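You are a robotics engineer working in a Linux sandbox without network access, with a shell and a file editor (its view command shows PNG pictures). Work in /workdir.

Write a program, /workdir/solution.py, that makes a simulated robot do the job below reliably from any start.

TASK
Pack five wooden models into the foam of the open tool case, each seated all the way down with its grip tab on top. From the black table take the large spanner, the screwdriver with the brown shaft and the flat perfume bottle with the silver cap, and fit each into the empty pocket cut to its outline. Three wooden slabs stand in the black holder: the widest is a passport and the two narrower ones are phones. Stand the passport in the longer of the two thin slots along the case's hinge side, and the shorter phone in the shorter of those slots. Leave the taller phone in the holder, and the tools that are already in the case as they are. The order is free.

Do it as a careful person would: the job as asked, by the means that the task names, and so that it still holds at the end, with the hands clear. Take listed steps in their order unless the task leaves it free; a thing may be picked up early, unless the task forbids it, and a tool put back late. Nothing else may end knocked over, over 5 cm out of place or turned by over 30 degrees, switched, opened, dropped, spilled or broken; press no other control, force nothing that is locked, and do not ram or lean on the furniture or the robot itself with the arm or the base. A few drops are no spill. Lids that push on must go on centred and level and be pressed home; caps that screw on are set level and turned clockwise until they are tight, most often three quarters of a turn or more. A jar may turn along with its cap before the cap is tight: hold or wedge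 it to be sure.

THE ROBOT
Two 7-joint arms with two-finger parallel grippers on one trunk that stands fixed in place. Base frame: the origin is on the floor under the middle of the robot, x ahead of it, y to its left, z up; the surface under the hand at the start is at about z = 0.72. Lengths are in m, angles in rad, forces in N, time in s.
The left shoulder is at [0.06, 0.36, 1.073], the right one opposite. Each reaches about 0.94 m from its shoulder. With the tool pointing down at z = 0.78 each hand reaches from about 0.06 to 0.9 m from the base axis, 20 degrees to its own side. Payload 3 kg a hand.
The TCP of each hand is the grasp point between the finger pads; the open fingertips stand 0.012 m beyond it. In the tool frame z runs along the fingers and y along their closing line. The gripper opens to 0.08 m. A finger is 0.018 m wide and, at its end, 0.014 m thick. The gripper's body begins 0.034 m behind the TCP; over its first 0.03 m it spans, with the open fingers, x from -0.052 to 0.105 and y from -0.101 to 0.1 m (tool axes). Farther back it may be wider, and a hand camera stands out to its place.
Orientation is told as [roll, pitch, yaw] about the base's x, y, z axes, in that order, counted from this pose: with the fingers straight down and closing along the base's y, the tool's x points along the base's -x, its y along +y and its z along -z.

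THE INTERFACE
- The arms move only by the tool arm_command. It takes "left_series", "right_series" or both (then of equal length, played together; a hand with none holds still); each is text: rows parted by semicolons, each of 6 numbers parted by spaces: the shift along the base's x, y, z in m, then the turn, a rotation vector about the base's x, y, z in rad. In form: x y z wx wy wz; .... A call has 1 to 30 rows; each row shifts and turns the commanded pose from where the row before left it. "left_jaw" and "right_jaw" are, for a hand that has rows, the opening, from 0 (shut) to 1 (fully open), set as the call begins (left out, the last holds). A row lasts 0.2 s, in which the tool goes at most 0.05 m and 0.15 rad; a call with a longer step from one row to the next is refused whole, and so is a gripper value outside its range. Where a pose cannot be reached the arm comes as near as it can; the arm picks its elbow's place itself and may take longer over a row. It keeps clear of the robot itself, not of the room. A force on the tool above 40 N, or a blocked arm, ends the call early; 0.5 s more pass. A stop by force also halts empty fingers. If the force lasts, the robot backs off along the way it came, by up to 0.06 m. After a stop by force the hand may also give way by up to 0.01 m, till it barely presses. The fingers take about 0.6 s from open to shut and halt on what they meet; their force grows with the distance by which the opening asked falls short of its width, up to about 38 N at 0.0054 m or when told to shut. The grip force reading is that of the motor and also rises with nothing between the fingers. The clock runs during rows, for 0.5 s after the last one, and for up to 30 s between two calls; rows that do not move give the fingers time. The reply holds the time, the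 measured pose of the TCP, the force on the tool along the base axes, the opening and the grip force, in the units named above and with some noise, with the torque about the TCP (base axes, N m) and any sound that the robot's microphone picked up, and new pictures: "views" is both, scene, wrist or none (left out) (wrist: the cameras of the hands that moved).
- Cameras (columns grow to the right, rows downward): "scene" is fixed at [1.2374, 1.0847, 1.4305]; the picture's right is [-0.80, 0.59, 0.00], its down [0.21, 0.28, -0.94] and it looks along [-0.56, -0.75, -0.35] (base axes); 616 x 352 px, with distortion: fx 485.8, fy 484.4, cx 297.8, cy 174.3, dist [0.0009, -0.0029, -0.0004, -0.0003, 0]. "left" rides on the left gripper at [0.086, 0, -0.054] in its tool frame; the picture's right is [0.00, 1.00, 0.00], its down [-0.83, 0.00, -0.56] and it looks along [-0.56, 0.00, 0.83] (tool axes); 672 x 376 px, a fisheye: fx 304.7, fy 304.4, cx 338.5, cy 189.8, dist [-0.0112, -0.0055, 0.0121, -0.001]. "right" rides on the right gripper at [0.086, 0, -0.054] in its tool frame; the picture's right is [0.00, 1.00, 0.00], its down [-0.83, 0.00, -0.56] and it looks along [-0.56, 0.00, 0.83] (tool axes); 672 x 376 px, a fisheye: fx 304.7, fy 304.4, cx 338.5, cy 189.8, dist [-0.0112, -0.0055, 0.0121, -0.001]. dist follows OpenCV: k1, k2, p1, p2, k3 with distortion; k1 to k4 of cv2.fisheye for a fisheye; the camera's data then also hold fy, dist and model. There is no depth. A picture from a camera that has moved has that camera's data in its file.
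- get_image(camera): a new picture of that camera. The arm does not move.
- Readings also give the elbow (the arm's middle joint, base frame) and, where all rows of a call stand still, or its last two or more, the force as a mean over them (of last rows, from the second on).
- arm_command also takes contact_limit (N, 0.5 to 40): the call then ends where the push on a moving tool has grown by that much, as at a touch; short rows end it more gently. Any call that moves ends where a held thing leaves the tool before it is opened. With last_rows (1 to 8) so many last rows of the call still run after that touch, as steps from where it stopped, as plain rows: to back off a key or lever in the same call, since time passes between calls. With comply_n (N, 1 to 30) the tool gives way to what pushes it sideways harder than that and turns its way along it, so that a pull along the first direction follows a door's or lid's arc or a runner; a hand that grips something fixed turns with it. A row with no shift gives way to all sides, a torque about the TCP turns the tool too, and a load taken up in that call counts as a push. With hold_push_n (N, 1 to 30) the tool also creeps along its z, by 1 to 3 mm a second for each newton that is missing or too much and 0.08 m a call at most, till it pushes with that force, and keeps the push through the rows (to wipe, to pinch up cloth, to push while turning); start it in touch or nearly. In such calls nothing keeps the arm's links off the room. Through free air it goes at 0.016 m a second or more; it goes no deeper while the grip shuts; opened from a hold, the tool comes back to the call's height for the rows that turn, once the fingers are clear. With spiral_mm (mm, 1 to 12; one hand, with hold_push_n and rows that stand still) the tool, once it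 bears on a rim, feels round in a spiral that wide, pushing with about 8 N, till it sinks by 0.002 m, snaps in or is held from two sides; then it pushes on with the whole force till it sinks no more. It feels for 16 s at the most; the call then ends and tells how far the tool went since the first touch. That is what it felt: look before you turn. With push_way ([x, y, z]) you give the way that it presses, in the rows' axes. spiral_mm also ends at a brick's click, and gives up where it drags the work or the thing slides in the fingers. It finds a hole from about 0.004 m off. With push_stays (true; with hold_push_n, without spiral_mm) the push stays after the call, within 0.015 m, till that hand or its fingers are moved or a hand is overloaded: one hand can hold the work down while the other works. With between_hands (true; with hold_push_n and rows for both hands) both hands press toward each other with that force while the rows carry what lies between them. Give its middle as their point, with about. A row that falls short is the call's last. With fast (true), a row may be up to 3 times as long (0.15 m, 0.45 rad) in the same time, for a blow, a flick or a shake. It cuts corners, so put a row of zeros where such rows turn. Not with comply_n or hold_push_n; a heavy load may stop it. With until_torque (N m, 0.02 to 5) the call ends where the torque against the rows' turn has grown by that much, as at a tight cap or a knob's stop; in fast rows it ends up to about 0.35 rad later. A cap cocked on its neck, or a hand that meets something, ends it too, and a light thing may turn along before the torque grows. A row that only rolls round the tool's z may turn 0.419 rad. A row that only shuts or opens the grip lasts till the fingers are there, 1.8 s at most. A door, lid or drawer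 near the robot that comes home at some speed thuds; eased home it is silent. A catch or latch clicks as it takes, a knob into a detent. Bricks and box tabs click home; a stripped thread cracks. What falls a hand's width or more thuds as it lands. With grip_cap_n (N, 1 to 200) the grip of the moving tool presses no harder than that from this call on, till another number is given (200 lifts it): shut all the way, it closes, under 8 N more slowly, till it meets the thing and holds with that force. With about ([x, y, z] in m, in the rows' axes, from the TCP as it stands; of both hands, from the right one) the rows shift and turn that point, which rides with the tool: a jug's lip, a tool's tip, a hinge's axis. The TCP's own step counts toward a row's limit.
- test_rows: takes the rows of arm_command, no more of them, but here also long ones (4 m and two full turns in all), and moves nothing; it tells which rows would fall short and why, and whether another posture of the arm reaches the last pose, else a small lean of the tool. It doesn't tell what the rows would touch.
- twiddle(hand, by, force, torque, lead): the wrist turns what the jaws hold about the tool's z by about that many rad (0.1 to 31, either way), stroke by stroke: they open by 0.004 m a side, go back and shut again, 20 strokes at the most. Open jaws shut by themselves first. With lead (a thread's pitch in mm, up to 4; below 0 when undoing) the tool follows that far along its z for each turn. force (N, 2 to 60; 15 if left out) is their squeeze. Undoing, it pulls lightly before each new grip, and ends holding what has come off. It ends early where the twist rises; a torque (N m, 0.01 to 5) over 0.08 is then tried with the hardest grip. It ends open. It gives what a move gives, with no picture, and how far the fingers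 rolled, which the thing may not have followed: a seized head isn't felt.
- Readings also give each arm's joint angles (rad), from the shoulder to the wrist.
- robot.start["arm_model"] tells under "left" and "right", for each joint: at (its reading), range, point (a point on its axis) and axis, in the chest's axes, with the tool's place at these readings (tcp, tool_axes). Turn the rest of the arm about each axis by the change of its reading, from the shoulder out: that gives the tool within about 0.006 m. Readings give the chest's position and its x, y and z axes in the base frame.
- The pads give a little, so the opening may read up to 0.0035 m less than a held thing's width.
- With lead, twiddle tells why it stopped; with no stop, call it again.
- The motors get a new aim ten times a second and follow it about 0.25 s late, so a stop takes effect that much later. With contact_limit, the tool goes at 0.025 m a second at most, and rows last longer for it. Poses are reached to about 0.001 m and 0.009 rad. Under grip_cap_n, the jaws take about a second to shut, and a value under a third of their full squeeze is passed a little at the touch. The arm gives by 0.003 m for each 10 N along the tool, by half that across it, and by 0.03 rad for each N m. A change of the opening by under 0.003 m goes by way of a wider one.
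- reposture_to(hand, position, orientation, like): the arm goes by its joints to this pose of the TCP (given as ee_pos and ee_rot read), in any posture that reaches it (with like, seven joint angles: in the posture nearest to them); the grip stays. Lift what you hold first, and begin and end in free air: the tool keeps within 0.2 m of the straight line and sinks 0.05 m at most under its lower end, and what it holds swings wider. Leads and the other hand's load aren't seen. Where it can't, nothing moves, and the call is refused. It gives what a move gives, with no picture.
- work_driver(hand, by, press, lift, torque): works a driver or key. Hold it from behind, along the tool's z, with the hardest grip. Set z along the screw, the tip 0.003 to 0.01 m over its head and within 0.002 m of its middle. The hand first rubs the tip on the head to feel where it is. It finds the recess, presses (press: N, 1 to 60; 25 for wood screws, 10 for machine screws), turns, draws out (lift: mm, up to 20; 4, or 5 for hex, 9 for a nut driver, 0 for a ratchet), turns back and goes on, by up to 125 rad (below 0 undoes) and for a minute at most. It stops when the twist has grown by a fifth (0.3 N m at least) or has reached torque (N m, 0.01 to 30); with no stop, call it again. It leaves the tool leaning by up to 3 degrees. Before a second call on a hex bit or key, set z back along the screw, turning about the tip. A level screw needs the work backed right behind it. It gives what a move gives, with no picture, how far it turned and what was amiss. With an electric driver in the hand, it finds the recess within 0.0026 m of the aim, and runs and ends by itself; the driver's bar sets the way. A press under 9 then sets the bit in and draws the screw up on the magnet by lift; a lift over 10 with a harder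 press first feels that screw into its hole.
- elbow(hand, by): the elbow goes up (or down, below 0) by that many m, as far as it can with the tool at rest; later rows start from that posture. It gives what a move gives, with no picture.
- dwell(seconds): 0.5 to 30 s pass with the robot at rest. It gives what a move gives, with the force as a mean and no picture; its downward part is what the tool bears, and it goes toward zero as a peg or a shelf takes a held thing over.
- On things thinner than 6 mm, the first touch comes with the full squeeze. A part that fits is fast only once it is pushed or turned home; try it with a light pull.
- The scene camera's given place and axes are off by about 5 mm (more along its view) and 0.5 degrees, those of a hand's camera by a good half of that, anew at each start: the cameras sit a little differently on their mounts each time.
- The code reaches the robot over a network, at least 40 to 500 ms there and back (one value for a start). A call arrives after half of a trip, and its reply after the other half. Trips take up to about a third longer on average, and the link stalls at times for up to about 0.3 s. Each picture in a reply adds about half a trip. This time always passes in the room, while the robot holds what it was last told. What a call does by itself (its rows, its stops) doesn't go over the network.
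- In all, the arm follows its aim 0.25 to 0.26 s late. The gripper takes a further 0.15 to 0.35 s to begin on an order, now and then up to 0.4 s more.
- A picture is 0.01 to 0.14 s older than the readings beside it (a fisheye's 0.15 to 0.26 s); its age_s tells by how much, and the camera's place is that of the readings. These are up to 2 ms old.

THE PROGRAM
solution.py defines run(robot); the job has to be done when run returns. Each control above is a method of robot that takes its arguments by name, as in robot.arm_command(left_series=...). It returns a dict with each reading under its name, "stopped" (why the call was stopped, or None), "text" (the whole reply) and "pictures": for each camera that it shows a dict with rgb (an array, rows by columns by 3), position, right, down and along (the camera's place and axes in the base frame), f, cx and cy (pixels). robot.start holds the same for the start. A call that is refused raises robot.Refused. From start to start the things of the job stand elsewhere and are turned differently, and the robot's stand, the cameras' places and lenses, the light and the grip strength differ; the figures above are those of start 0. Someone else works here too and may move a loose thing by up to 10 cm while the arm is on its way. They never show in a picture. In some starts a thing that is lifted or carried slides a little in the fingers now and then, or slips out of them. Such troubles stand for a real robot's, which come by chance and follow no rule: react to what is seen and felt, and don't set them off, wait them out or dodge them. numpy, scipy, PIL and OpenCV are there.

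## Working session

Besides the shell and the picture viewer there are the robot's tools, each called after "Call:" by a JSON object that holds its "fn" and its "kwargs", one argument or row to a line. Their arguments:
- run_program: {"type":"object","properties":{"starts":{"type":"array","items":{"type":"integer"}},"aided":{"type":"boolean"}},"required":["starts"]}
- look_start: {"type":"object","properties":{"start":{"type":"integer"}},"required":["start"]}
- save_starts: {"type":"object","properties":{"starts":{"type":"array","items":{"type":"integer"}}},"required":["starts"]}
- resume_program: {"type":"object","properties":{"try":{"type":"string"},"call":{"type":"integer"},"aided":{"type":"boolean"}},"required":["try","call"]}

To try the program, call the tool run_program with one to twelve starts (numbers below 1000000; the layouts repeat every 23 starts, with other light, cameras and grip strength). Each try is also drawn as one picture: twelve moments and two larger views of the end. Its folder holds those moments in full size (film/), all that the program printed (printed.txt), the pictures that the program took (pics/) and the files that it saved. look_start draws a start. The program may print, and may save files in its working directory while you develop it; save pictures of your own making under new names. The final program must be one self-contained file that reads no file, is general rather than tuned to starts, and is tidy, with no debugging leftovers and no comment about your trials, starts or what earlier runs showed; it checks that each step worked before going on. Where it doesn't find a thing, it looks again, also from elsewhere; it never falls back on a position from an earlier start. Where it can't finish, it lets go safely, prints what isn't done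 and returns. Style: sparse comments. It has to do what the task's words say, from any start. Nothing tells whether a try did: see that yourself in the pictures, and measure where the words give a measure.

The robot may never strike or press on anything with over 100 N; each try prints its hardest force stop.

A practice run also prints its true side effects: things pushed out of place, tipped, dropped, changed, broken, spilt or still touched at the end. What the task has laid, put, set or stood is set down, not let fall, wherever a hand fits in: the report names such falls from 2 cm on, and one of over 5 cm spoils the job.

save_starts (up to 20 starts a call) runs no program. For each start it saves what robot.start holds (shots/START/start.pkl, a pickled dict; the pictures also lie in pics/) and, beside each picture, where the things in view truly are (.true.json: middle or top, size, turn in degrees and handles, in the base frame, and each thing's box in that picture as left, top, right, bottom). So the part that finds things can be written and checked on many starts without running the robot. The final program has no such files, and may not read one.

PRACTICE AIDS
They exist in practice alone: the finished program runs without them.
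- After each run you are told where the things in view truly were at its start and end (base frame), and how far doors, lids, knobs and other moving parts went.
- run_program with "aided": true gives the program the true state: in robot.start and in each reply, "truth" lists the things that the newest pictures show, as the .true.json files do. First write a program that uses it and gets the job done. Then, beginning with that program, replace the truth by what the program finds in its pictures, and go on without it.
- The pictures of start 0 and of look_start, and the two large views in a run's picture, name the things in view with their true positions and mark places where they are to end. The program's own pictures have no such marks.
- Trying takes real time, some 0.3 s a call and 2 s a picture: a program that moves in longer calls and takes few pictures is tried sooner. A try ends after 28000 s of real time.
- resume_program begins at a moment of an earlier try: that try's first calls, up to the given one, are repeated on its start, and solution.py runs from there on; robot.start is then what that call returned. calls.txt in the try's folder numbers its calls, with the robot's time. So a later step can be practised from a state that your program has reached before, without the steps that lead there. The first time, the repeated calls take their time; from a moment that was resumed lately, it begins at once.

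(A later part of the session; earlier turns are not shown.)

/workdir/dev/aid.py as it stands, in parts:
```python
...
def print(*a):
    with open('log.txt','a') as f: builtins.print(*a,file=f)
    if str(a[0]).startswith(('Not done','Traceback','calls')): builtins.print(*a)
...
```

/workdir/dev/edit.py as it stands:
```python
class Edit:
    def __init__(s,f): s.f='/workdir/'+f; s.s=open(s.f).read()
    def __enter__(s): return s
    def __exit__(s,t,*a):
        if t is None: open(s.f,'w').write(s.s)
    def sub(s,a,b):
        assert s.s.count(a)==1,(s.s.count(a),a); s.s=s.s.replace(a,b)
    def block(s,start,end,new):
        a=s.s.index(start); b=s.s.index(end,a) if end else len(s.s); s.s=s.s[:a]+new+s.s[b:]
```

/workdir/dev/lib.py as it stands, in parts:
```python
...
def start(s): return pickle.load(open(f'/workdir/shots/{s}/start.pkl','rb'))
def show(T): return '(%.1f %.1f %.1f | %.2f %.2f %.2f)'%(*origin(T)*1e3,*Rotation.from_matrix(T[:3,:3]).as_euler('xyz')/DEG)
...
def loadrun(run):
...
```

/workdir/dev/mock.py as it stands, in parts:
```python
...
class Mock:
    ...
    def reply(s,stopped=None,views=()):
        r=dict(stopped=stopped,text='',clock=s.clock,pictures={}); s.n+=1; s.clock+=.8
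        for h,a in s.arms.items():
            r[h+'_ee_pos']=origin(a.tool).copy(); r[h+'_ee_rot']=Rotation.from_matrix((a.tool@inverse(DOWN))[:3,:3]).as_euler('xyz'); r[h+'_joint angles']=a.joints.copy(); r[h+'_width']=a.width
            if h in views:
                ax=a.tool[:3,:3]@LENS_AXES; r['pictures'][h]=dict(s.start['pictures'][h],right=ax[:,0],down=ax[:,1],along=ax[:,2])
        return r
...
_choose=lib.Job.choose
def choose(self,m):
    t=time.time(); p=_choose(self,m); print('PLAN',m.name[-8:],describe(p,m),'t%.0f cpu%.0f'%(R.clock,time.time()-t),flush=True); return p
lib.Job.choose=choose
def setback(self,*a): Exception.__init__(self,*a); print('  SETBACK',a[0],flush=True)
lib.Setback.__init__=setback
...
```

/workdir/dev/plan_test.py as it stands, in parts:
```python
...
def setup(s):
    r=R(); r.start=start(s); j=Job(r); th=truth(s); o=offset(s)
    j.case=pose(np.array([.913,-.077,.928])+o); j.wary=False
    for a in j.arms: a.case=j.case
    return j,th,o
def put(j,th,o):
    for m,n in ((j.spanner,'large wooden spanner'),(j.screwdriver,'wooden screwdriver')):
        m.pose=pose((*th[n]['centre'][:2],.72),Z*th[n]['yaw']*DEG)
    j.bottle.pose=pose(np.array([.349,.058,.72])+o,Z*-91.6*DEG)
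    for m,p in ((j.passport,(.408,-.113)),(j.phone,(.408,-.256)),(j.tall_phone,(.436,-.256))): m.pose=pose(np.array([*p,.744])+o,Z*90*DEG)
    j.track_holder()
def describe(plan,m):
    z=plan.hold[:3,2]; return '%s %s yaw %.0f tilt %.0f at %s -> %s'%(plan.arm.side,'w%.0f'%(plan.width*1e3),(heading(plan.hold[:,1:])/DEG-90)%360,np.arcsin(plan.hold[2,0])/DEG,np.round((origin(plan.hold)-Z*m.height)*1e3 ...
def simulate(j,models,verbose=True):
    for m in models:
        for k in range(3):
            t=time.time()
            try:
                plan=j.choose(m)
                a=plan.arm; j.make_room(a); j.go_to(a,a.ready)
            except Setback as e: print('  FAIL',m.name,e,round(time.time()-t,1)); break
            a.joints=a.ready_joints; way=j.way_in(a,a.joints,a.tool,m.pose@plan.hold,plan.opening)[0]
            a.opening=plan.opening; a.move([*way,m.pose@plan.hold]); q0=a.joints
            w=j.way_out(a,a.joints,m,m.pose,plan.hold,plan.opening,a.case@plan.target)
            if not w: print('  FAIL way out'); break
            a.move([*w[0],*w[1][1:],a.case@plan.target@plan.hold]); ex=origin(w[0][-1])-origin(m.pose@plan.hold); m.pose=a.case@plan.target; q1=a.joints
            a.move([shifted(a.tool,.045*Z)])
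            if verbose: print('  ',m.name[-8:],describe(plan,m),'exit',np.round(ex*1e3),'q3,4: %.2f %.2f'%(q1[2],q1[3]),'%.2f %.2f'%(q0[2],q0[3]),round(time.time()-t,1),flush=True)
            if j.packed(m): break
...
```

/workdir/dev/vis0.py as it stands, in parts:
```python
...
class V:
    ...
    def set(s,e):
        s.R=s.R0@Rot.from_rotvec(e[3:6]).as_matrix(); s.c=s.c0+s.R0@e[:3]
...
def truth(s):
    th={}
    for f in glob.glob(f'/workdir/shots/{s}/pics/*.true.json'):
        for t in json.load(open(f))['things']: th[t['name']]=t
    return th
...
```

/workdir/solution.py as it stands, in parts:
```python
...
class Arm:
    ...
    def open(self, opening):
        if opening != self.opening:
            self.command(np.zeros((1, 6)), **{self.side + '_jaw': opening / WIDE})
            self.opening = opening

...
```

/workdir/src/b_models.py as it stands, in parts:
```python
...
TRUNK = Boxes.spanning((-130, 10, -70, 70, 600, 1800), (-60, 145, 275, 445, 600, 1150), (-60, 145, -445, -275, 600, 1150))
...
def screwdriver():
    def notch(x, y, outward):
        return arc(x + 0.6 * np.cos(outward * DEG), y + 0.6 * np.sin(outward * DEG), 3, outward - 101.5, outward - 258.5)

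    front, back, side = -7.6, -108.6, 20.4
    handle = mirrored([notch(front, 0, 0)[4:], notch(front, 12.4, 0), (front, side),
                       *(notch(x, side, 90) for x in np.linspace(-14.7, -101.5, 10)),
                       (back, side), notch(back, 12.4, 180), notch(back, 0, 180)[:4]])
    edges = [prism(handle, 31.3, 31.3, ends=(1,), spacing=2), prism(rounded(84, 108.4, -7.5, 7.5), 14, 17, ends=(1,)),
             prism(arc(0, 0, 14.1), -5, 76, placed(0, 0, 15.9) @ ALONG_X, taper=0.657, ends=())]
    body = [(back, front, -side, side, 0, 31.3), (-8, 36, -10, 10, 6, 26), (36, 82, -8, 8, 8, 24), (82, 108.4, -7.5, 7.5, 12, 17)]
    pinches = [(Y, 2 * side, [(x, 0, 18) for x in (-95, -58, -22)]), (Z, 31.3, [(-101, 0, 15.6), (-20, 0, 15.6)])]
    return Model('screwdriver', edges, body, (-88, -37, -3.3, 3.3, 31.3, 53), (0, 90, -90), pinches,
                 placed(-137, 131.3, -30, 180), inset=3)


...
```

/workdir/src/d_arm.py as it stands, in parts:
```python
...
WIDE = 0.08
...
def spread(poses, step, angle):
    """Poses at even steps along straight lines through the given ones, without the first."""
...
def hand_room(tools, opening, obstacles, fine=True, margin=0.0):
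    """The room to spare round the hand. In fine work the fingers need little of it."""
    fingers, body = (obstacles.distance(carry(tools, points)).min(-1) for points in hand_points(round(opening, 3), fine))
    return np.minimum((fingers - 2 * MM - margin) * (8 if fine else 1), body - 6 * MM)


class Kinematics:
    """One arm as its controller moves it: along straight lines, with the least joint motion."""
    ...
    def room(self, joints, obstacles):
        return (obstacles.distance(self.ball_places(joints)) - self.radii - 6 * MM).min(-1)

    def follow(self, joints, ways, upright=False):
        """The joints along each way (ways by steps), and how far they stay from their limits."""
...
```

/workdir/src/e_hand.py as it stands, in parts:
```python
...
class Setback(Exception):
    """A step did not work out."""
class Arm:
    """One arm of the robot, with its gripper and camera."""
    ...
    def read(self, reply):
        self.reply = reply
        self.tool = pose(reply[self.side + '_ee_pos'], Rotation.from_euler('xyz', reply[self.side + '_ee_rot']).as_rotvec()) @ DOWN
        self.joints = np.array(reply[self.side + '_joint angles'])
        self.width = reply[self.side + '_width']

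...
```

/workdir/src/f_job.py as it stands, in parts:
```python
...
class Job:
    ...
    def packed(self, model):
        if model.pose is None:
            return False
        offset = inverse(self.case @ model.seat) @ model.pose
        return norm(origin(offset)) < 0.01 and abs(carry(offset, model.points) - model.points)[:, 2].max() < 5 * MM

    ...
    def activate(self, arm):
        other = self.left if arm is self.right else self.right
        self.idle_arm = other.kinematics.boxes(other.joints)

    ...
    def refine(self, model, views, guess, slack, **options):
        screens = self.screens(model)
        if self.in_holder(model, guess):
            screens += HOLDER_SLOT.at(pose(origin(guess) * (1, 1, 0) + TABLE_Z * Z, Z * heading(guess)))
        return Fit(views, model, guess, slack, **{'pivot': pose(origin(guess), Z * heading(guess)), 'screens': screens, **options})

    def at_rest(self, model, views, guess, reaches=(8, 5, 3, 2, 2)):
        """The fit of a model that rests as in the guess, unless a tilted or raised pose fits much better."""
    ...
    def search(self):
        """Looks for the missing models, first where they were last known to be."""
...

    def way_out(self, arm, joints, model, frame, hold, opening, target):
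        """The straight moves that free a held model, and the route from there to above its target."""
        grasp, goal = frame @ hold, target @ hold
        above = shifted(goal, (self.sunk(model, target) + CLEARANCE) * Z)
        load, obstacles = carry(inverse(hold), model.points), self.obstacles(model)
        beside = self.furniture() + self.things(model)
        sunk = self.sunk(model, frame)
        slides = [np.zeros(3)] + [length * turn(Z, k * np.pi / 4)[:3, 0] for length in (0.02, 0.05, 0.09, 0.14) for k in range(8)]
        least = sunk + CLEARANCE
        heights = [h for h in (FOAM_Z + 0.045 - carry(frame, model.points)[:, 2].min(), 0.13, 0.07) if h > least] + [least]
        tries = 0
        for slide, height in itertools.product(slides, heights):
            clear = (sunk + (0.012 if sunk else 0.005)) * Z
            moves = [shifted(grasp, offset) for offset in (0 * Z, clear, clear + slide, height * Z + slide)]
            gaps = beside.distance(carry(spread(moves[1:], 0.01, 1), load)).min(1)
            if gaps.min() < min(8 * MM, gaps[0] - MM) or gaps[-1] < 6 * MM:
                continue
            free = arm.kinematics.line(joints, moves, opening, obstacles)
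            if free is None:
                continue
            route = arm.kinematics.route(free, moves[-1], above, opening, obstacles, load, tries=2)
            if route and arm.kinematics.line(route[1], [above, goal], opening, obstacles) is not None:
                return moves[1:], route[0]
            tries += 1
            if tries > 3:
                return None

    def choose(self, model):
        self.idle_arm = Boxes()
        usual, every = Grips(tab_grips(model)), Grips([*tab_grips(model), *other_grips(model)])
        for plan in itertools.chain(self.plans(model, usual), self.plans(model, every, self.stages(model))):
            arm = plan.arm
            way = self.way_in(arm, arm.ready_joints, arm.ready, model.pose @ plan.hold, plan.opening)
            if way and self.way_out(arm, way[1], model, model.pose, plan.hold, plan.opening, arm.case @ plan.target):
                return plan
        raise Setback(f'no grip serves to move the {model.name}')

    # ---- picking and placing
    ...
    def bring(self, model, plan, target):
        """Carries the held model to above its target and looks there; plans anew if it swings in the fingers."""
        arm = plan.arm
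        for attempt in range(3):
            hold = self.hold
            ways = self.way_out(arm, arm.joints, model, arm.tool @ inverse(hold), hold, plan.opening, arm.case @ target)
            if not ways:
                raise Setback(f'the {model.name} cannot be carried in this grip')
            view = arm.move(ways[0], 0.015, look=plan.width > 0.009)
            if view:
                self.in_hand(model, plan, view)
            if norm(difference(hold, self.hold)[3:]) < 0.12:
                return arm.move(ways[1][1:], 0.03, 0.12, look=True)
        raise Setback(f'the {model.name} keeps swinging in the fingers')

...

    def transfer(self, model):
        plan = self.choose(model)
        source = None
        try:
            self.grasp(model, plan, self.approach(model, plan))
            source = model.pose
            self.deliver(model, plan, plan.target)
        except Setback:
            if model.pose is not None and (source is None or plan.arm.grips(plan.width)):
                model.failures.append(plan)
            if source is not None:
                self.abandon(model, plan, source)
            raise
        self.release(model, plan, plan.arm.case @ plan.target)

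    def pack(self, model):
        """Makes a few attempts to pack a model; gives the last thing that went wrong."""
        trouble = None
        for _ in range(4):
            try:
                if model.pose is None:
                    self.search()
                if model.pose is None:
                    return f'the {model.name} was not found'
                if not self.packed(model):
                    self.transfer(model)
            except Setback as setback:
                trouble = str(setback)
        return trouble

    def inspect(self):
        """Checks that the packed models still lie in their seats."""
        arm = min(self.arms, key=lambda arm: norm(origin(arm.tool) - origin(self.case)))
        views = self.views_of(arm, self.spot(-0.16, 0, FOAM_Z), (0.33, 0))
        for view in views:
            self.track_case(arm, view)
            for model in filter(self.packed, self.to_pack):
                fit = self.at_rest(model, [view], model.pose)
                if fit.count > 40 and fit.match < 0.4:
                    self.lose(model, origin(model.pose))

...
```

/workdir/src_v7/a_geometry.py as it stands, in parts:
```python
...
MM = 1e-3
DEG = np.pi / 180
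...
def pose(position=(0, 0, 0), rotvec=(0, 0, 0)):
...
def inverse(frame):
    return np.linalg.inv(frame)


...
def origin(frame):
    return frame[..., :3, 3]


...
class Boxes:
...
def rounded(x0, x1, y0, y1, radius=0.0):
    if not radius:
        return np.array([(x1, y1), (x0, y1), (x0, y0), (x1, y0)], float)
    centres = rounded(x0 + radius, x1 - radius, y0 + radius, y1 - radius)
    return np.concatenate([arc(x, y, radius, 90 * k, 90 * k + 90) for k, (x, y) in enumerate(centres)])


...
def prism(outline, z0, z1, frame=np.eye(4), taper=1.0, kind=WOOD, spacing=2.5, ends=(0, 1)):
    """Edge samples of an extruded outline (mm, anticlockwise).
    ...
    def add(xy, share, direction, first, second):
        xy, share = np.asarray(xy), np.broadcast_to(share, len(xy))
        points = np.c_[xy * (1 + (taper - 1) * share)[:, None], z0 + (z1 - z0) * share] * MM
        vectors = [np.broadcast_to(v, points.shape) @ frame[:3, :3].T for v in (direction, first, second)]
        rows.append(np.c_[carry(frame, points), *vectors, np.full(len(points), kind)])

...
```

Call:
{"fn": "run_program", "kwargs": {
  "starts": [9,12,13,11,14,18,20,21],
  "aided": true
}}

```text
start 9: the program ran to its end; ended at 474 s after 171 calls; force stops 0; side effects: none; picture: runs/009_start9/film.png
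truly, at the start (base frame, m): large wooden spanner middle [0.531, 0.075, 0.738], turned -59.0 degrees; large spanner pocket top [0.788, -0.068, 0.912], turned 1.0 degrees; wooden screwdriver middle [0.423, 0.336, 0.746], turned 10.0 degrees; screwdriver pocket top [0.776, 0.005, 0.898], turned 180.0 degrees; wooden passport middle [0.408, -0.162, 0.817], turned -90.0 degrees; small wooden phone middle [0.408, -0.306, 0.818], turned -90.0 degrees; wooden perfume bottle middle [0.349, 0.009, 0.744], turned -73.0 degrees; perfume pocket top [0.707, -0.208, 0.904], turned -90.0 degrees; near stay link middle [0.592, -0.366, 1.077], turned to -0.0 degrees (shut 0.0, open 178.0); near stay arm middle [0.588, -0.244, 0.982], turned to -0.0 degrees (shut -4.0, open 175.0); large wooden phone middle [0.436, -0.306, 0.832], turned -90.0 degrees; near case latch middle [0.733, 0.126, 0.888], turned to 176.0 degrees (shut 0.0, open 176.0); slotted holder middle [0.42, -0.23, 0.759], turned -90.0 degrees
truly, at the end (base frame, m): large wooden spanner middle [0.789, -0.068, 0.931], turned 1.0 degrees; large spanner pocket top [0.788, -0.068, 0.912], turned 1.0 degrees; wooden screwdriver middle [0.775, 0.005, 0.925], turned 180.0 degrees; screwdriver pocket top [0.776, 0.005, 0.898], turned -180.0 degrees; wooden passport middle [0.715, -0.279, 0.917], turned 0.0 degrees; small wooden phone middle [0.821, -0.279, 0.893], turned 0.0 degrees; wooden perfume bottle middle [0.706, -0.203, 0.928], turned 91.0 degrees; perfume pocket top [0.707, -0.208, 0.904], turned -90.0 degrees; near stay link middle [0.592, -0.366, 1.077], turned to -0.0 degrees (shut 0.0, open 178.0)
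truly, parts that move: near stay link turns from 0 (shut) to 178 (open) degrees: -0 at the start, -0 to -0 on the way, -0 at the end; near stay arm turns from -4 (shut) to 175 (open) degrees: -0 at the start, -0 to -0 on the way, -0 at the end; near case latch turns from 0 (shut) to 176 (open) degrees: 176 at the start, 176 to 176 on the way, 176 at the end; tool case lid turns from 0 (shut) to 94 (open) degrees: 93.9 at the start, 93.9 to 93.9 on the way, 93.9 at the end; far case latch turns from 0 (shut) to 176 (open) degrees: 176 at the start, 176 to 176 on the way, 176 at the end
calls 171 pictures 61 cpu 73 clock 474.2 wall 1117 per call/s/pic [1.08 1.48 2.39]

start 12: the program ran to its end; ended at 438 s after 155 calls; force stops 0; side effects: none; picture: runs/009_start12/film.png
truly, at the start (base frame, m): large wooden spanner middle [0.478, 0.079, 0.738], turned -130.0 degrees; large spanner pocket top [0.738, -0.118, 0.912], turned 1.0 degrees; wooden screwdriver middle [0.313, 0.291, 0.746], turned 31.0 degrees; screwdriver pocket top [0.726, -0.045, 0.898], turned 180.0 degrees; wooden passport middle [0.358, -0.212, 0.817], turned -90.0 degrees; small wooden phone middle [0.358, -0.356, 0.818], turned -90.0 degrees; wooden perfume bottle middle [0.299, -0.041, 0.744], turned -73.0 degrees; perfume pocket top [0.657, -0.258, 0.904], turned -90.0 degrees; near stay link middle [0.542, -0.416, 1.077], turned to -0.0 degrees (shut 0.0, open 178.0); near stay arm middle [0.538, -0.294, 0.982], turned to -0.0 degrees (shut -4.0, open 175.0); near case latch middle [0.683, 0.076, 0.888], turned to 176.0 degrees (shut 0.0, open 176.0); large wooden phone middle [0.386, -0.356, 0.832], turned -90.0 degrees; tool case lid middle [0.863, -0.529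, 1.197], turned to 93.9 degrees (shut 0.0, open 94.0)
truly, at the end (base frame, m): large wooden spanner middle [0.739, -0.119, 0.931], turned 0.0 degrees; large spanner pocket top [0.738, -0.118, 0.912], turned 1.0 degrees; wooden screwdriver middle [0.726, -0.045, 0.925], turned 180.0 degrees; screwdriver pocket top [0.726, -0.045, 0.898], turned -180.0 degrees; wooden passport middle [0.664, -0.329, 0.917], turned 0.0 degrees; small wooden phone middle [0.768, -0.327, 0.893], turned 0.0 degrees; wooden perfume bottle middle [0.658, -0.255, 0.928], turned 92.0 degrees; perfume pocket top [0.657, -0.258, 0.904], turned -90.0 degrees; near stay link middle [0.542, -0.416, 1.077], turned to -0.0 degrees (shut 0.0, open 178.0); near stay arm middle [0.538, -0.294, 0.982], turned to -0.0 degrees (shut -4.0, open 175.0); large wooden phone middle [0.386, -0.356, 0.832], turned -90.0 degrees
truly, parts that move: near stay link turns from 0 (shut) to 178 (open) degrees: -0 at the start, -0 to -0 on the way, -0 at the end; near stay arm turns from -4 (shut) to 175 (open) degrees: -0 at the start, -0 to -0 on the way, -0 at the end; near case latch turns from 0 (shut) to 176 (open) degrees: 176 at the start, 176 to 176 on the way, 176 at the end; tool case lid turns from 0 (shut) to 94 (open) degrees: 93.9 at the start, 93.9 to 93.9 on the way, 93.9 at the end; far case latch turns from 0 (shut) to 176 (open) degrees: 176 at the start, 176 to 176 on the way, 176 at the end; far stay arm turns from -4 (shut) to 175 (open) degrees: -0 at the start, -0 to -0 on the way, -0 at the end
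calls 155 pictures 55 cpu 57 clock 437.8 wall 1037 per call/s/pic [0.67 1.61 2.96]

start 13: the program ran to its end; ended at 423 s after 147 calls; force stops 0; side effects: none; picture: runs/009_start13/film.png
truly, at the start (base frame, m): large wooden spanner middle [0.474, -0.016, 0.738], turned 130.0 degrees; large spanner pocket top [0.738, -0.118, 0.912], turned 1.0 degrees; wooden screwdriver middle [0.396, 0.434, 0.746], turned -93.0 degrees; screwdriver pocket top [0.726, -0.045, 0.898], turned 180.0 degrees; wooden passport middle [0.358, -0.212, 0.817], turned -90.0 degrees; small wooden phone middle [0.358, -0.356, 0.818], turned -90.0 degrees; wooden perfume bottle middle [0.299, -0.041, 0.744], turned -73.0 degrees; perfume pocket top [0.657, -0.258, 0.904], turned -90.0 degrees; near stay link middle [0.542, -0.416, 1.077], turned to -0.0 degrees (shut 0.0, open 178.0); near stay arm middle [0.538, -0.294, 0.982], turned to -0.0 degrees (shut -4.0, open 175.0); large wooden phone middle [0.386, -0.356, 0.832], turned -90.0 degrees; perfume bottle cap middle [0.298, -0.078, 0.732], turned 71.0 degrees; near case latch middle [0.683, 0.076, 0.888], turned to 176.0 degrees (shut 0.0, open 176.0); slotted holder middle [0.37, -0.28, 0.759], turned -90.0 degrees
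truly, at the end (base frame, m): large wooden spanner middle [0.739, -0.117, 0.931], turned 1.0 degrees; large spanner pocket top [0.738, -0.118, 0.912], turned 1.0 degrees; wooden screwdriver middle [0.727, -0.045, 0.925], turned 180.0 degrees; screwdriver pocket top [0.726, -0.045, 0.898], turned -180.0 degrees; wooden passport middle [0.663, -0.329, 0.917], turned 0.0 degrees; small wooden phone middle [0.77, -0.328, 0.893], turned 0.0 degrees; wooden perfume bottle middle [0.656, -0.253, 0.928], turned 91.0 degrees; perfume pocket top [0.657, -0.258, 0.904], turned -90.0 degrees; near stay link middle [0.542, -0.416, 1.077], turned to -0.0 degrees (shut 0.0, open 178.0); near stay arm middle [0.538, -0.294, 0.982], turned to -0.0 degrees (shut -4.0, open 175.0); large wooden phone middle [0.386, -0.356, 0.832], turned -90.0 degrees
truly, parts that move: near stay link turns from 0 (shut) to 178 (open) degrees: -0 at the start, -0 to -0 on the way, -0 at the end; near stay arm turns from -4 (shut) to 175 (open) degrees: -0 at the start, -0 to -0 on the way, -0 at the end; near case latch turns from 0 (shut) to 176 (open) degrees: 176 at the start, 176 to 176 on the way, 176 at the end; tool case lid turns from 0 (shut) to 94 (open) degrees: 93.9 at the start, 93.9 to 93.9 on the way, 93.9 at the end; far case latch turns from 0 (shut) to 176 (open) degrees: 176 at the start, 176 to 176 on the way, 176 at the end
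calls 147 pictures 55 cpu 59 clock 423.2 wall 988 per call/s/pic [0.87 1.5  3.  ]

start 11: the program ran to its end; ended at 411 s after 140 calls; force stops 0; side effects: none; picture: runs/009_start11/film.png
truly, at the start (base frame, m): large wooden spanner middle [0.418, 0.219, 0.738], turned -99.0 degrees; large spanner pocket top [0.838, -0.118, 0.912], turned 1.0 degrees; wooden screwdriver middle [0.578, 0.233, 0.746], turned 62.0 degrees; screwdriver pocket top [0.826, -0.045, 0.898], turned 180.0 degrees; wooden passport middle [0.458, -0.212, 0.817], turned -90.0 degrees; small wooden phone middle [0.458, -0.356, 0.818], turned -90.0 degrees; wooden perfume bottle middle [0.399, -0.041, 0.744], turned -73.0 degrees; perfume pocket top [0.757, -0.258, 0.904], turned -90.0 degrees; near stay link middle [0.642, -0.416, 1.077], turned to -0.0 degrees (shut 0.0, open 178.0); near stay arm middle [0.638, -0.294, 0.982], turned to -0.0 degrees (shut -4.0, open 175.0); large wooden phone middle [0.486, -0.356, 0.832], turned -90.0 degrees; near case latch middle [0.783, 0.076, 0.888], turned to 176.0 degrees (shut 0.0, open 176.0); slotted holder middle [0.47, -0.28, 0.759], turned -90.0 degrees
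truly, at the end (base frame, m): large wooden spanner middle [0.838, -0.118, 0.931], turned 0.0 degrees; large spanner pocket top [0.838, -0.118, 0.912], turned 1.0 degrees; wooden screwdriver middle [0.827, -0.044, 0.925], turned -180.0 degrees; wooden passport middle [0.764, -0.329, 0.917], turned 0.0 degrees; small wooden phone middle [0.871, -0.328, 0.893], turned 180.0 degrees; wooden perfume bottle middle [0.757, -0.254, 0.928], turned 92.0 degrees; perfume pocket top [0.757, -0.258, 0.904], turned -90.0 degrees; near stay link middle [0.642, -0.416, 1.077], turned to -0.0 degrees (shut 0.0, open 178.0)
truly, parts that move: near stay link turns from 0 (shut) to 178 (open) degrees: -0 at the start, -0 to -0 on the way, -0 at the end; near stay arm turns from -4 (shut) to 175 (open) degrees: -0 at the start, -0 to -0 on the way, -0 at the end; near case latch turns from 0 (shut) to 176 (open) degrees: 176 at the start, 176 to 176 on the way, 176 at the end; tool case lid turns from 0 (shut) to 94 (open) degrees: 93.9 at the start, 93.9 to 93.9 on the way, 93.9 at the end
calls 140 pictures 52 cpu 56 clock 411.3 wall 974 per call/s/pic [1.03 1.55 2.55]

start 14: the program ran to its end; ended at 398 s after 148 calls; force stops 0; side effects: none; picture: runs/009_start14/film.png
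truly, at the start (base frame, m): large wooden spanner middle [0.569, 0.158, 0.738], turned -174.0 degrees; large spanner pocket top [0.838, -0.118, 0.912], turned 1.0 degrees; wooden screwdriver middle [0.438, 0.339, 0.746], turned -3.0 degrees; screwdriver pocket top [0.826, -0.045, 0.898], turned 180.0 degrees; wooden passport middle [0.458, -0.212, 0.817], turned -90.0 degrees; small wooden phone middle [0.458, -0.356, 0.818], turned -90.0 degrees; wooden perfume bottle middle [0.399, -0.041, 0.744], turned -73.0 degrees; perfume pocket top [0.757, -0.258, 0.904], turned -90.0 degrees; near stay link middle [0.642, -0.416, 1.077], turned to -0.0 degrees (shut 0.0, open 178.0); near stay arm middle [0.638, -0.294, 0.982], turned to -0.0 degrees (shut -4.0, open 175.0); large wooden phone middle [0.486, -0.356, 0.832], turned -90.0 degrees; near case latch middle [0.783, 0.076, 0.888], turned to 176.0 degrees (shut 0.0, open 176.0); slotted holder middle [0.47, -0.28, 0.759], turned -90.0 degrees
truly, at the end (base frame, m): large wooden spanner middle [0.838, -0.119, 0.931], turned 0.0 degrees; large spanner pocket top [0.838, -0.118, 0.912], turned 1.0 degrees; wooden screwdriver middle [0.826, -0.044, 0.925], turned 180.0 degrees; screwdriver pocket top [0.826, -0.045, 0.898], turned -180.0 degrees; wooden passport middle [0.763, -0.328, 0.917], turned 0.0 degrees; small wooden phone middle [0.869, -0.327, 0.893], turned -180.0 degrees; wooden perfume bottle middle [0.757, -0.254, 0.928], turned 92.0 degrees; perfume pocket top [0.757, -0.258, 0.904], turned -90.0 degrees; near stay link middle [0.642, -0.416, 1.077], turned to -0.0 degrees (shut 0.0, open 178.0)
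truly, parts that move: near stay link turns from 0 (shut) to 178 (open) degrees: -0 at the start, -0 to -0 on the way, -0 at the end; near stay arm turns from -4 (shut) to 175 (open) degrees: -0 at the start, -0 to -0 on the way, -0 at the end; near case latch turns from 0 (shut) to 176 (open) degrees: 176 at the start, 176 to 176 on the way, 176 at the end; tool case lid turns from 0 (shut) to 94 (open) degrees: 93.9 at the start, 93.9 to 93.9 on the way, 93.9 at the end
calls 148 pictures 56 cpu 58 clock 397.6 wall 947 per call/s/pic [0.91 1.52 2.53]

start 18: the program ran to its end; ended at 391 s after 128 calls; force stops 0; side effects: none; picture: runs/009_start18/film.png
truly, at the start (base frame, m): large wooden spanner middle [0.507, 0.05, 0.738], turned 110.0 degrees; large spanner pocket top [0.788, -0.068, 0.912], turned 1.0 degrees; wooden screwdriver middle [0.45, 0.263, 0.746], turned -170.0 degrees; screwdriver pocket top [0.776, 0.005, 0.898], turned 180.0 degrees; wooden passport middle [0.408, -0.162, 0.817], turned -90.0 degrees; passport pocket top [0.714, -0.279, 0.843], turned 0.0 degrees; small wooden phone middle [0.408, -0.306, 0.818], turned -90.0 degrees; wooden perfume bottle middle [0.349, 0.009, 0.744], turned -73.0 degrees; perfume pocket top [0.707, -0.208, 0.904], turned -90.0 degrees; near stay link middle [0.592, -0.366, 1.077], turned to -0.0 degrees (shut 0.0, open 178.0); near stay arm middle [0.588, -0.244, 0.982], turned to -0.0 degrees (shut -4.0, open 175.0); near case latch middle [0.733, 0.126, 0.888], turned to 176.0 degrees (shut 0.0, open 176.0); tool case lid middle [0.913, -0.479, 1.197], turned to 93.9 degrees (shut 0.0, open 94.0); large wooden phone middle [0.436, -0.306, 0.832], turned -90.0 degrees
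truly, at the end (base frame, m): large wooden spanner middle [0.789, -0.068, 0.931], turned 0.0 degrees; large spanner pocket top [0.788, -0.068, 0.912], turned 1.0 degrees; wooden screwdriver middle [0.776, 0.004, 0.925], turned -180.0 degrees; screwdriver pocket top [0.776, 0.005, 0.898], turned -180.0 degrees; wooden passport middle [0.714, -0.28, 0.917], turned 0.0 degrees; small wooden phone middle [0.819, -0.278, 0.893], turned 0.0 degrees; wooden perfume bottle middle [0.707, -0.204, 0.928], turned 92.0 degrees; perfume pocket top [0.707, -0.208, 0.904], turned -90.0 degrees; near stay link middle [0.592, -0.366, 1.077], turned to -0.0 degrees (shut 0.0, open 178.0)
truly, parts that move: near stay link turns from 0 (shut) to 178 (open) degrees: -0 at the start, -0 to -0 on the way, -0 at the end; near stay arm turns from -4 (shut) to 175 (open) degrees: -0 at the start, -0 to -0 on the way, -0 at the end; near case latch turns from 0 (shut) to 176 (open) degrees: 176 at the start, 176 to 176 on the way, 176 at the end; tool case lid turns from 0 (shut) to 94 (open) degrees: 93.9 at the start, 93.9 to 93.9 on the way, 93.9 at the end; far stay arm turns from -4 (shut) to 175 (open) degrees: -0 at the start, -0 to -0 on the way, -0 at the end
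calls 128 pictures 50 cpu 46 clock 390.8 wall 900 per call/s/pic [0.82 1.53 2.89]

start 20: the program ran to its end; ended at 481 s after 146 calls; force stops 0; side effects: none; picture: runs/009_start20/film.png
truly, at the start (base frame, m): large wooden spanner middle [0.464, 0.205, 0.738], turned -125.0 degrees; large spanner pocket top [0.738, -0.018, 0.912], turned 1.0 degrees; wooden screwdriver middle [0.473, 0.484, 0.746], turned 46.0 degrees; screwdriver pocket top [0.726, 0.055, 0.898], turned 180.0 degrees; wooden passport middle [0.358, -0.113, 0.817], turned -90.0 degrees; small wooden phone middle [0.358, -0.256, 0.818], turned -90.0 degrees; wooden perfume bottle middle [0.299, 0.058, 0.744], turned -73.0 degrees; perfume pocket top [0.656, -0.158, 0.904], turned -90.0 degrees; near stay link middle [0.542, -0.316, 1.077], turned to -0.0 degrees (shut 0.0, open 178.0); near stay arm middle [0.538, -0.194, 0.982], turned to -0.0 degrees (shut -4.0, open 175.0); near case latch middle [0.683, 0.176, 0.888], turned to 176.0 degrees (shut 0.0, open 176.0); large wooden phone middle [0.386, -0.256, 0.832], turned -90.0 degrees
truly, at the end (base frame, m): large wooden spanner middle [0.738, -0.017, 0.931], turned 1.0 degrees; large spanner pocket top [0.738, -0.018, 0.912], turned 1.0 degrees; wooden screwdriver middle [0.728, 0.057, 0.925], turned 180.0 degrees; screwdriver pocket top [0.726, 0.055, 0.898], turned 180.0 degrees; wooden passport middle [0.665, -0.23, 0.917], turned 0.0 degrees; small wooden phone middle [0.769, -0.228, 0.893], turned -1.0 degrees; wooden perfume bottle middle [0.656, -0.152, 0.928], turned 91.0 degrees; perfume pocket top [0.656, -0.158, 0.904], turned -90.0 degrees; near stay link middle [0.542, -0.316,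 1.077], turned to -0.0 degrees (shut 0.0, open 178.0)
truly, parts that move: near stay link turns from 0 (shut) to 178 (open) degrees: -0 at the start, -0 to -0 on the way, -0 at the end; near stay arm turns from -4 (shut) to 175 (open) degrees: -0 at the start, -0 to -0 on the way, -0 at the end; near case latch turns from 0 (shut) to 176 (open) degrees: 176 at the start, 176 to 176 on the way, 176 at the end; tool case lid turns from 0 (shut) to 94 (open) degrees: 93.9 at the start, 93.9 to 93.9 on the way, 93.9 at the end; far case latch turns from 0 (shut) to 176 (open) degrees: 176 at the start, 176 to 176 on the way, 176 at the end; far stay arm turns from -4 (shut) to 175 (open) degrees: -0 at the start, -0 to -0 on the way, -0 at the end
calls 146 pictures 53 cpu 60 clock 480.4 wall 1070 per call/s/pic [1.18 1.46 2.38]

start 21: the program ran to its end; ended at 359 s after 133 calls; force stops 0; side effects: none; picture: runs/009_start21/film.png
truly, at the start (base frame, m): large wooden spanner middle [0.491, 0.158, 0.738], turned 10.0 degrees; large spanner pocket top [0.738, -0.068, 0.912], turned 1.0 degrees; wooden screwdriver middle [0.469, 0.373, 0.746], turned 60.0 degrees; screwdriver pocket top [0.726, 0.005, 0.898], turned 180.0 degrees; wooden passport middle [0.358, -0.162, 0.817], turned -90.0 degrees; passport pocket top [0.664, -0.279, 0.843], turned 0.0 degrees; small wooden phone middle [0.358, -0.306, 0.818], turned -90.0 degrees; wooden perfume bottle middle [0.299, 0.009, 0.744], turned -73.0 degrees; perfume pocket top [0.657, -0.208, 0.904], turned -90.0 degrees; near stay link middle [0.542, -0.366, 1.077], turned to -0.0 degrees (shut 0.0, open 178.0); near stay arm middle [0.538, -0.244, 0.982], turned to -0.0 degrees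 (shut -4.0, open 175.0); tool case lid middle [0.863, -0.479, 1.197], turned to 93.9 degrees (shut 0.0, open 94.0); near case latch middle [0.683, 0.126, 0.888], turned to 176.0 degrees (shut 0.0, open 176.0); large wooden phone middle [0.386, -0.306, 0.832], turned -90.0 degrees
truly, at the end (base frame, m): large wooden spanner middle [0.737, -0.068, 0.931], turned 1.0 degrees; large spanner pocket top [0.738, -0.068, 0.912], turned 1.0 degrees; wooden screwdriver middle [0.725, 0.006, 0.925], turned 180.0 degrees; screwdriver pocket top [0.726, 0.005, 0.898], turned -180.0 degrees; wooden passport middle [0.664, -0.278, 0.917], turned 0.0 degrees; small wooden phone middle [0.771, -0.278, 0.893], turned 0.0 degrees; wooden perfume bottle middle [0.656, -0.203, 0.928], turned 91.0 degrees; perfume pocket top [0.657, -0.208, 0.904], turned -90.0 degrees; near stay link middle [0.542, -0.366, 1.077], turned to -0.0 degrees (shut 0.0, open 178.0); near stay arm middle [0.538, -0.244, 0.982], turned to -0.0 degrees (shut -4.0, open 175.0)
truly, parts that move: near stay link turns from 0 (shut) to 178 (open) degrees: -0 at the start, -0 to -0 on the way, -0 at the end; near stay arm turns from -4 (shut) to 175 (open) degrees: -0 at the start, -0 to -0 on the way, -0 at the end; tool case lid turns from 0 (shut) to 94 (open) degrees: 93.9 at the start, 93.9 to 93.9 on the way, 93.9 at the end; near case latch turns from 0 (shut) to 176 (open) degrees: 176 at the start, 176 to 176 on the way, 176 at the end; far stay arm turns from -4 (shut) to 175 (open) degrees: -0 at the start, -0 to -0 on the way, -0 at the end
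calls 133 pictures 49 cpu 48 clock 359.3 wall 851 per call/s/pic [1.12 1.46 2.43]
```

```bash
cd /workdir; cp -r src src_v9; python dev/digest.py 009 | grep -v '^ calls' | grep -vE '^ F1[89]/6v' | tr -d '\n' | sed 's/==/\n==/g' | cut -c1-700
```

```text
== 009_start11  P19 bottle r w7 20 t74 P40 ssport r w7 5 t130 P56  phone r w41 -15 stage t171 P72  phone r w7 20 t214 P92 driver l w7 45 t263 P113 panner r w7 15 t316 !117 the large spanner is not where it was F121/2v@0.72 anner  0.85 ; P121 panner r w7 5 t348
== 009_start12  P18 bottle r w7 20 t77 P39 ssport r w7 20 t135 P55  phone l w41 -20 stage t176 P74  phone r w7 20 t228 P94 driver r w7 10 t277 P111 panner l w67 10 stage t319 P134 panner l w7 20 t382
== 009_start13  P18 bottle r w7 20 t74 P36 ssport r w7 20 t126 P54  phone l w41 -20 stage t167 P71  phone r w7 20 t218 P90 driver l w7 25 t263 P110 panner r w67 -0 stage t310 P129 panner r w7 -0 t367
== 009_start14  P19 bottle r w7 20 t70 P37 ssport r w7 5 t125 P54  phone r w41 -15 stage t163 P71  phone r w7 20 t204 P90 driver l w7 45 t249 P110 panner r w56 25 t295 !120 the large spanner cannot be carried in this grip P129 panner r w56 25 t341
== 009_start18  P18 bottle r w7 20 t77 P36 ssport r w7 5 t131 P52  phone l w41 -20 stage t175 P71  phone r w7 10 t228 P88 driver r w7 30 t275 P105 panner l w56 45 t320
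== 009_start20  P18 bottle l w7 -20 t80 P38 ssport r w7 5 t143 P57  phone l w41 -20 stage t198 P78  phone r w7 5 t259 P97 driver l w7 10 t313 !103 the screwdriver is not where it was F106/2v@0.72 river  0.86 ; P106 driver l w7 15 t351 P125 panner r w56 40 t405
== 009_start21  P18 bottle r w7 20 t68 P38 ssport r w7 10 t121 P53  phone l w41 -20 stage t158 P74  phone r w7 10 t208 P93 driver l w7 15 t252 P114 panner l w7 25 t304
== 009_start9  P18 bottle r w7 20 t74 P36 ssport r w7 5 t127 P52  phone l w41 -20 stage t165 P72  phone r w7 10 t217 P91 driver l w7 30 t263 P111 panner l w64 -0 stage t311 P131 panner l w7 25 t364 !142 the large spanner cannot be carried in this grip P151 panner r w7 5 t410
```

```bash
cd /workdir/dev && cat > t23.py <<'E'
from plan_test import *
for s,call,op in ((9,142,.031),(14,120,.072)):
    cams,cases,V,F=loadrun('009_start%d'%s)
    j,th,o=setup(s); put(j,th,o)
    for m in j.to_pack[:4]: m.pose=j.case@m.seat
    n,views,g,p=[f for f in F if f[1][0].call==call][-1]; v=views[0]
    for a in j.arms: a.read(v.reply); a.case=cases[a.side]
    a=j.left if v.h=='left' else j.right; j.activate(a); m=j.spanner; m.pose=p; hold=inverse(p)@a.tool
    print(s,a.joints,show(hold))
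    K=a.kinematics; l0,r0=Kinematics.line,Kinematics.route; cnt=[0]
    def line(self,joints,poses,opening,obstacles,**k):
        r=l0(self,joints,poses,opening,obstacles,**k); way=spread(poses,.01,.05); (tr,),(pl,)=self.follow(joints,way[None]); cnt[0]+=1
        if cnt[0]<7: print(' line',r is not None,'play %.3f arm %.4f hand %.4f'%(pl.min(),self.room(tr,obstacles).min(),hand_room(way,opening,obstacles+TRUNK).min()),tr[-1])
        return r
    def route(self,*a,**k): r=r0(self,*a,**k); print(' route',bool(r)); return r
    Kinematics.line,Kinematics.route=line,route
    print(bool(j.way_out(a,a.joints,m,p,hold,op,a.case@m.seat))); Kinematics.line,Kinematics.route=l0,r0
E
OMP_NUM_THREADS=1 python t23.py; cd ..; for s in 9 11 12 13 14 18 20 21; do echo -n "$s: "; grep '^  fit' runs/009_start$s/log.txt | awk '{for(i=1;i<=NF;i++){if($i=="m")m=$(i+1); if($i=="moved"){d=sqrt($(i+1)^2+$(i+2)^2+$(i+3)^2)}} if(m>0.6&&d>4.5) printf "%s:%.0f ",$2,d}'; echo; done
```

```text
9 [ 0.67  0.45 -0.15  2.44 -1.47  0.31 -0.64] (-2.3 0.1 32.6 | 179.75 -25.29 0.00)
 line True play 0.798 arm 0.0634 hand 0.0479 [ 0.68 -0.28 -0.06  2.61 -0.63  0.73 -1.53]
 route True
 line False play 0.449 arm 0.0790 hand -0.0007 [ 0.57  0.94 -0.02  1.07 -0.32  0.78 -2.38]
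 line True play 0.834 arm 0.0636 hand 0.0480 [ 0.62  0.03 -0.07  2.62 -0.97  0.46 -1.18]
 route True
 line False play 0.448 arm 0.0790 hand -0.0007 [ 0.57  0.94 -0.    1.07 -0.33  0.78 -2.37]
 line True play 0.889 arm 0.0636 hand 0.0480 [ 0.63  0.22 -0.11  2.56 -1.21  0.37 -0.94]
 route True
 line False play 0.448 arm 0.0790 hand -0.0007 [ 0.56  0.94 -0.    1.07 -0.33  0.78 -2.37]
 route True
False
14 [ 0.81  1.3   0.16  0.77 -0.47  1.42 -0.66] (-0.4 -3.0 32.7 | 179.65 -25.75 90.14)
 line False play 0.005 arm 0.0790 hand 0.0182 [ 0.83  1.04  0.17  0.6  -0.45  1.82 -0.79]
 line True play 0.194 arm 0.0790 hand 0.0184 [ 0.79  1.06  0.18  0.89 -0.45  1.54 -0.69]
 route False
 line True play 0.194 arm 0.0790 hand 0.0184 [ 0.79  1.14  0.18  0.88 -0.46  1.47 -0.67]
 route True
 line False play 0.187 arm 0.0790 hand -0.0017 [ 0.27  1.04 -0.14  0.83  0.6   1.24  1.57]
 line True play 0.190 arm 0.0790 hand 0.0171 [ 0.8   1.24  0.17  0.82 -0.47  1.43 -0.66]
 route False
 line False play -1.000 arm 0.0790 hand 0.0087 [ 0.91  1.12 -0.12  0.46 -0.21  1.85 -0.88]
 route False
False
9: 29:8 29:6 29:10 29:7 29:8 58:10 76:11 76:10 76:17 76:13 81:6 121:12 124:5 156:9 156:11 156:19 156:11 
11: 59:10 59:10 75:9 75:10 75:7 75:10 75:20 
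12: 41:10 41:10 41:15 60:10 60:10 78:11 78:10 78:20 
13: 58:9 58:8 
14: 57:9 57:9 64:7 74:10 74:10 74:5 139:6 
18: 74:10 74:11 74:17 127:5 
20: 82:10 82:10 82:20 
21: 59:10 59:9 78:11 78:9 78:19 78:8 
```

```bash
cd /workdir/dev && cat > t24.py <<'E'
from lib import *
class R: pass
for s in (9,12,13,14,18,20):
    cams,cases,V,F=loadrun('009_start%d'%s); r=R(); r.start=start(0); j=Job(r); j.case=cases['left']; m=j.screwdriver; th=truth(s)['wooden screwdriver']
    T=pose((*th['centre'][:2],.72),Z*th['yaw']*DEG); f=j.at_rest(m,F[0][1],T); out=[(round(f.match,2),np.round(origin(f.pose)-origin(T),4)[:2]*1e3)]
    for n,v,g,p in [f for f in F if f[0]=='screwdriver' and len(f[1])==1][:5]:
        f=j.refine(m,v,p,(2,2,2,1,1,1)); out.append(round(f.match,2))
    print(s,out)
E
python t24.py; python - <<'E'
from edit import *
with Edit('src/b_models.py') as e:
    e.sub('''    edges = [prism(handle, 31.3, 31.3, ends=(1,), spacing=2), prism(rounded(84, 108.4, -7.5, 7.5), 14, 17, ends=(1,)),
''','''    edges = [prism(handle, 31.3, 31.3, ends=(1,), spacing=2), prism(handle, 0, 0, ends=(0,), spacing=3),
             prism(rounded(back, front, -side, side), 0, 31.3, ends=()), prism(rounded(84, 108.4, -7.5, 7.5), 14, 17, ends=(1,)),
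''')
with Edit('src/f_job.py') as e:
    e.sub("def way_out(self, arm, joints, model, frame, hold, opening, target):","def way_out(self, arm, joints, model, frame, hold, opening, target, held=False):")
    e.sub("        tries = 0\n","        margin, tries = (-1.5 * MM, 12) if held else (0, 4)\n")
    e.sub("free = arm.kinematics.line(joints, moves, opening, obstacles)","free = arm.kinematics.line(joints, moves, opening, obstacles, margin=margin)")
    e.sub('''above, opening, obstacles, load, tries=2)
            if route and arm.kinematics.line(route[1], [above, goal], opening, obstacles) is not None:
                return moves[1:], route[0]
            tries += 1
            if tries > 3:
''','''above, opening, obstacles, load, tries=2 + held)
            if route and arm.kinematics.line(route[1], [above, goal], opening, obstacles, margin=margin) is not None:
                return moves[1:], route[0]
            tries -= 1
            if not tries:
''')
    e.sub("hold, plan.opening, arm.case @ target)\n            if not ways:","hold, plan.opening, arm.case @ target, held=True)\n            if not ways:")
    e.sub("        raise Setback(f'no grip serves to move the {model.name}')\n","")
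    e.sub('''    def transfer(self, model):
        plan = self.choose(model)
''','''    def transfer(self, model, plan):
''')
    e.block("    def pack(self","    def inspect(",'''    def pack(self, model):
        """Makes a few attempts to pack a model; gives the last thing that went wrong."""
        trouble = None
        for _ in range(5):
            try:
                if model.pose is None:
                    self.search()
                if model.pose is None:
                    return f'the {model.name} was not found'
                if not self.packed(model):
                    plan = self.choose(model)
                    if plan is None:
                        return f'no grip serves to move the {model.name}'
                    self.transfer(model, plan)
            except Setback as setback:
                trouble = str(setback)
        return trouble

''')
with Edit('dev/aid.py') as e:
    e.sub("p=_choose(self,m)\n","p=_choose(self,m)\n    if p is None: print('SETBACK',SPY.n,'NO PLAN',m.name,show(inverse(self.case)@m.pose),'cpu %.0f'%(time.process_time()-t)); return\n")
with Edit('dev/mock.py') as e:
    e.sub("p=_choose(self,m); print('PLAN',m.name[-8:],describe(p,m),","p=_choose(self,m); print('PLAN',m.name[-8:],describe(p,m) if p else 'NONE',")
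with Edit('dev/plan_test.py') as e:
    e.sub("                a=plan.arm;","                if plan is None: raise Setback('no plan')\n                a=plan.arm;")
E
python t24.py; cat > drop.py <<'E'
# ---- practice only: lets each model fall once
RND=None; DROPPED=set()
_bring=Job.bring
def bring(self,model,plan,target):
    global RND
    if RND is None: RND=np.random.default_rng(int(abs(SPY.start['left_ee_pos'][0])*1e4)+int(SPY.start['pictures']['left']['rgb'].sum()))
    if model.name not in DROPPED: plan.arm.fuse=int(RND.integers(8,32)); plan.arm.model=model
    try: return _bring(self,model,plan,target)
    finally: plan.arm.fuse=None
Job.bring=bring
_command=Arm.command
def command(self,rows,**o):
    if SPY.last['clock']>1500: raise KeyError('time')
    fuse=getattr(self,'fuse',None)
    if fuse is None or fuse>=len(rows):
        if fuse is not None: self.fuse-=len(rows)
        return _command(self,rows,**o)
    if fuse: _command(self,rows[:fuse])
    print('SETBACK',SPY.n,'DROP at',np.round(origin(self.tool),2))
    _command(self,rows[fuse:fuse+3],**{self.side+'_jaw':min(1,(self.width+.012)/WIDE)})
    _command(self,np.zeros((1,6)),**{self.side+'_jaw':0})
    DROPPED.add(self.model.name); self.fuse=None; self.reply['stopped']='left the tool'
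Arm.command=command
E
cat build.py
```

```text
9 [(0.88, array([ 0.3, -0.1])), 0.89, 0.89, 0.97, 0.92, 0.99]
12 [(0.88, array([-0.1, -0.2])), 0.84, 0.69, 0.67, 0.62, 0.59]
13 [(0.79, array([-0.4, -1.4])), 0.84, 0.66, 0.68, 0.67, 0.66]
14 [(0.87, array([-0.1, -0.8])), 0.97, 0.98, 1.0, 1.0, 0.99]
18 [(0.84, array([-0.4, -0.8])), 0.94, 0.91, 0.99, 0.97, 0.93]
20 [(0.87, array([-0.1,  0.1])), 0.26, 0.13, 0.28, 0.28, 0.13]
9 [(0.89, array([ 0.2, -0.1])), 0.89, 0.87, 0.96, 0.9, 0.99]
12 [(0.88, array([-0.1, -0.2])), 0.84, 0.63, 0.62, 0.55, 0.54]
13 [(0.77, array([-0.5, -1.4])), 0.84, 0.63, 0.64, 0.67, 0.66]
14 [(0.85, array([-0.1, -0.7])), 0.95, 0.98, 1.0, 1.0, 0.99]
18 [(0.82, array([-0.3, -0.8])), 0.94, 0.9, 0.96, 0.96, 0.93]
20 [(0.88, array([-0.1,  0.1])), 0.26, 0.12, 0.26, 0.28, 0.13]
import glob,sys
src=''.join(open(f).read() for f in sorted(glob.glob('/workdir/src/*.py')))
if len(sys.argv)>1: src+='\n\n'+''.join(open('/workdir/dev/'+f+'.py').read() for f in sys.argv[1:])
open('/workdir/solution.py','w').write(src)
```

```bash
cd /workdir/dev && export OMP_NUM_THREADS=1 && timeout 400 python mock.py 3 0.006 5 | tail -4 | cut -c1-150; cd .. && python dev/build.py aid drop && python -c "import ast;ast.parse(open('solution.py').read())"
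```

```text
PLAN rt phone NONE t292 cpu94
Not done: the passport is not packed (no grip serves to move the passport).
Not done: the short phone is not packed (no grip serves to move the short phone).
END [3, 0.006, 5] [np.True_, np.False_, np.False_, np.True_, np.True_] calls 108 clock 298 slips 3 hits 0 cpu 257
```

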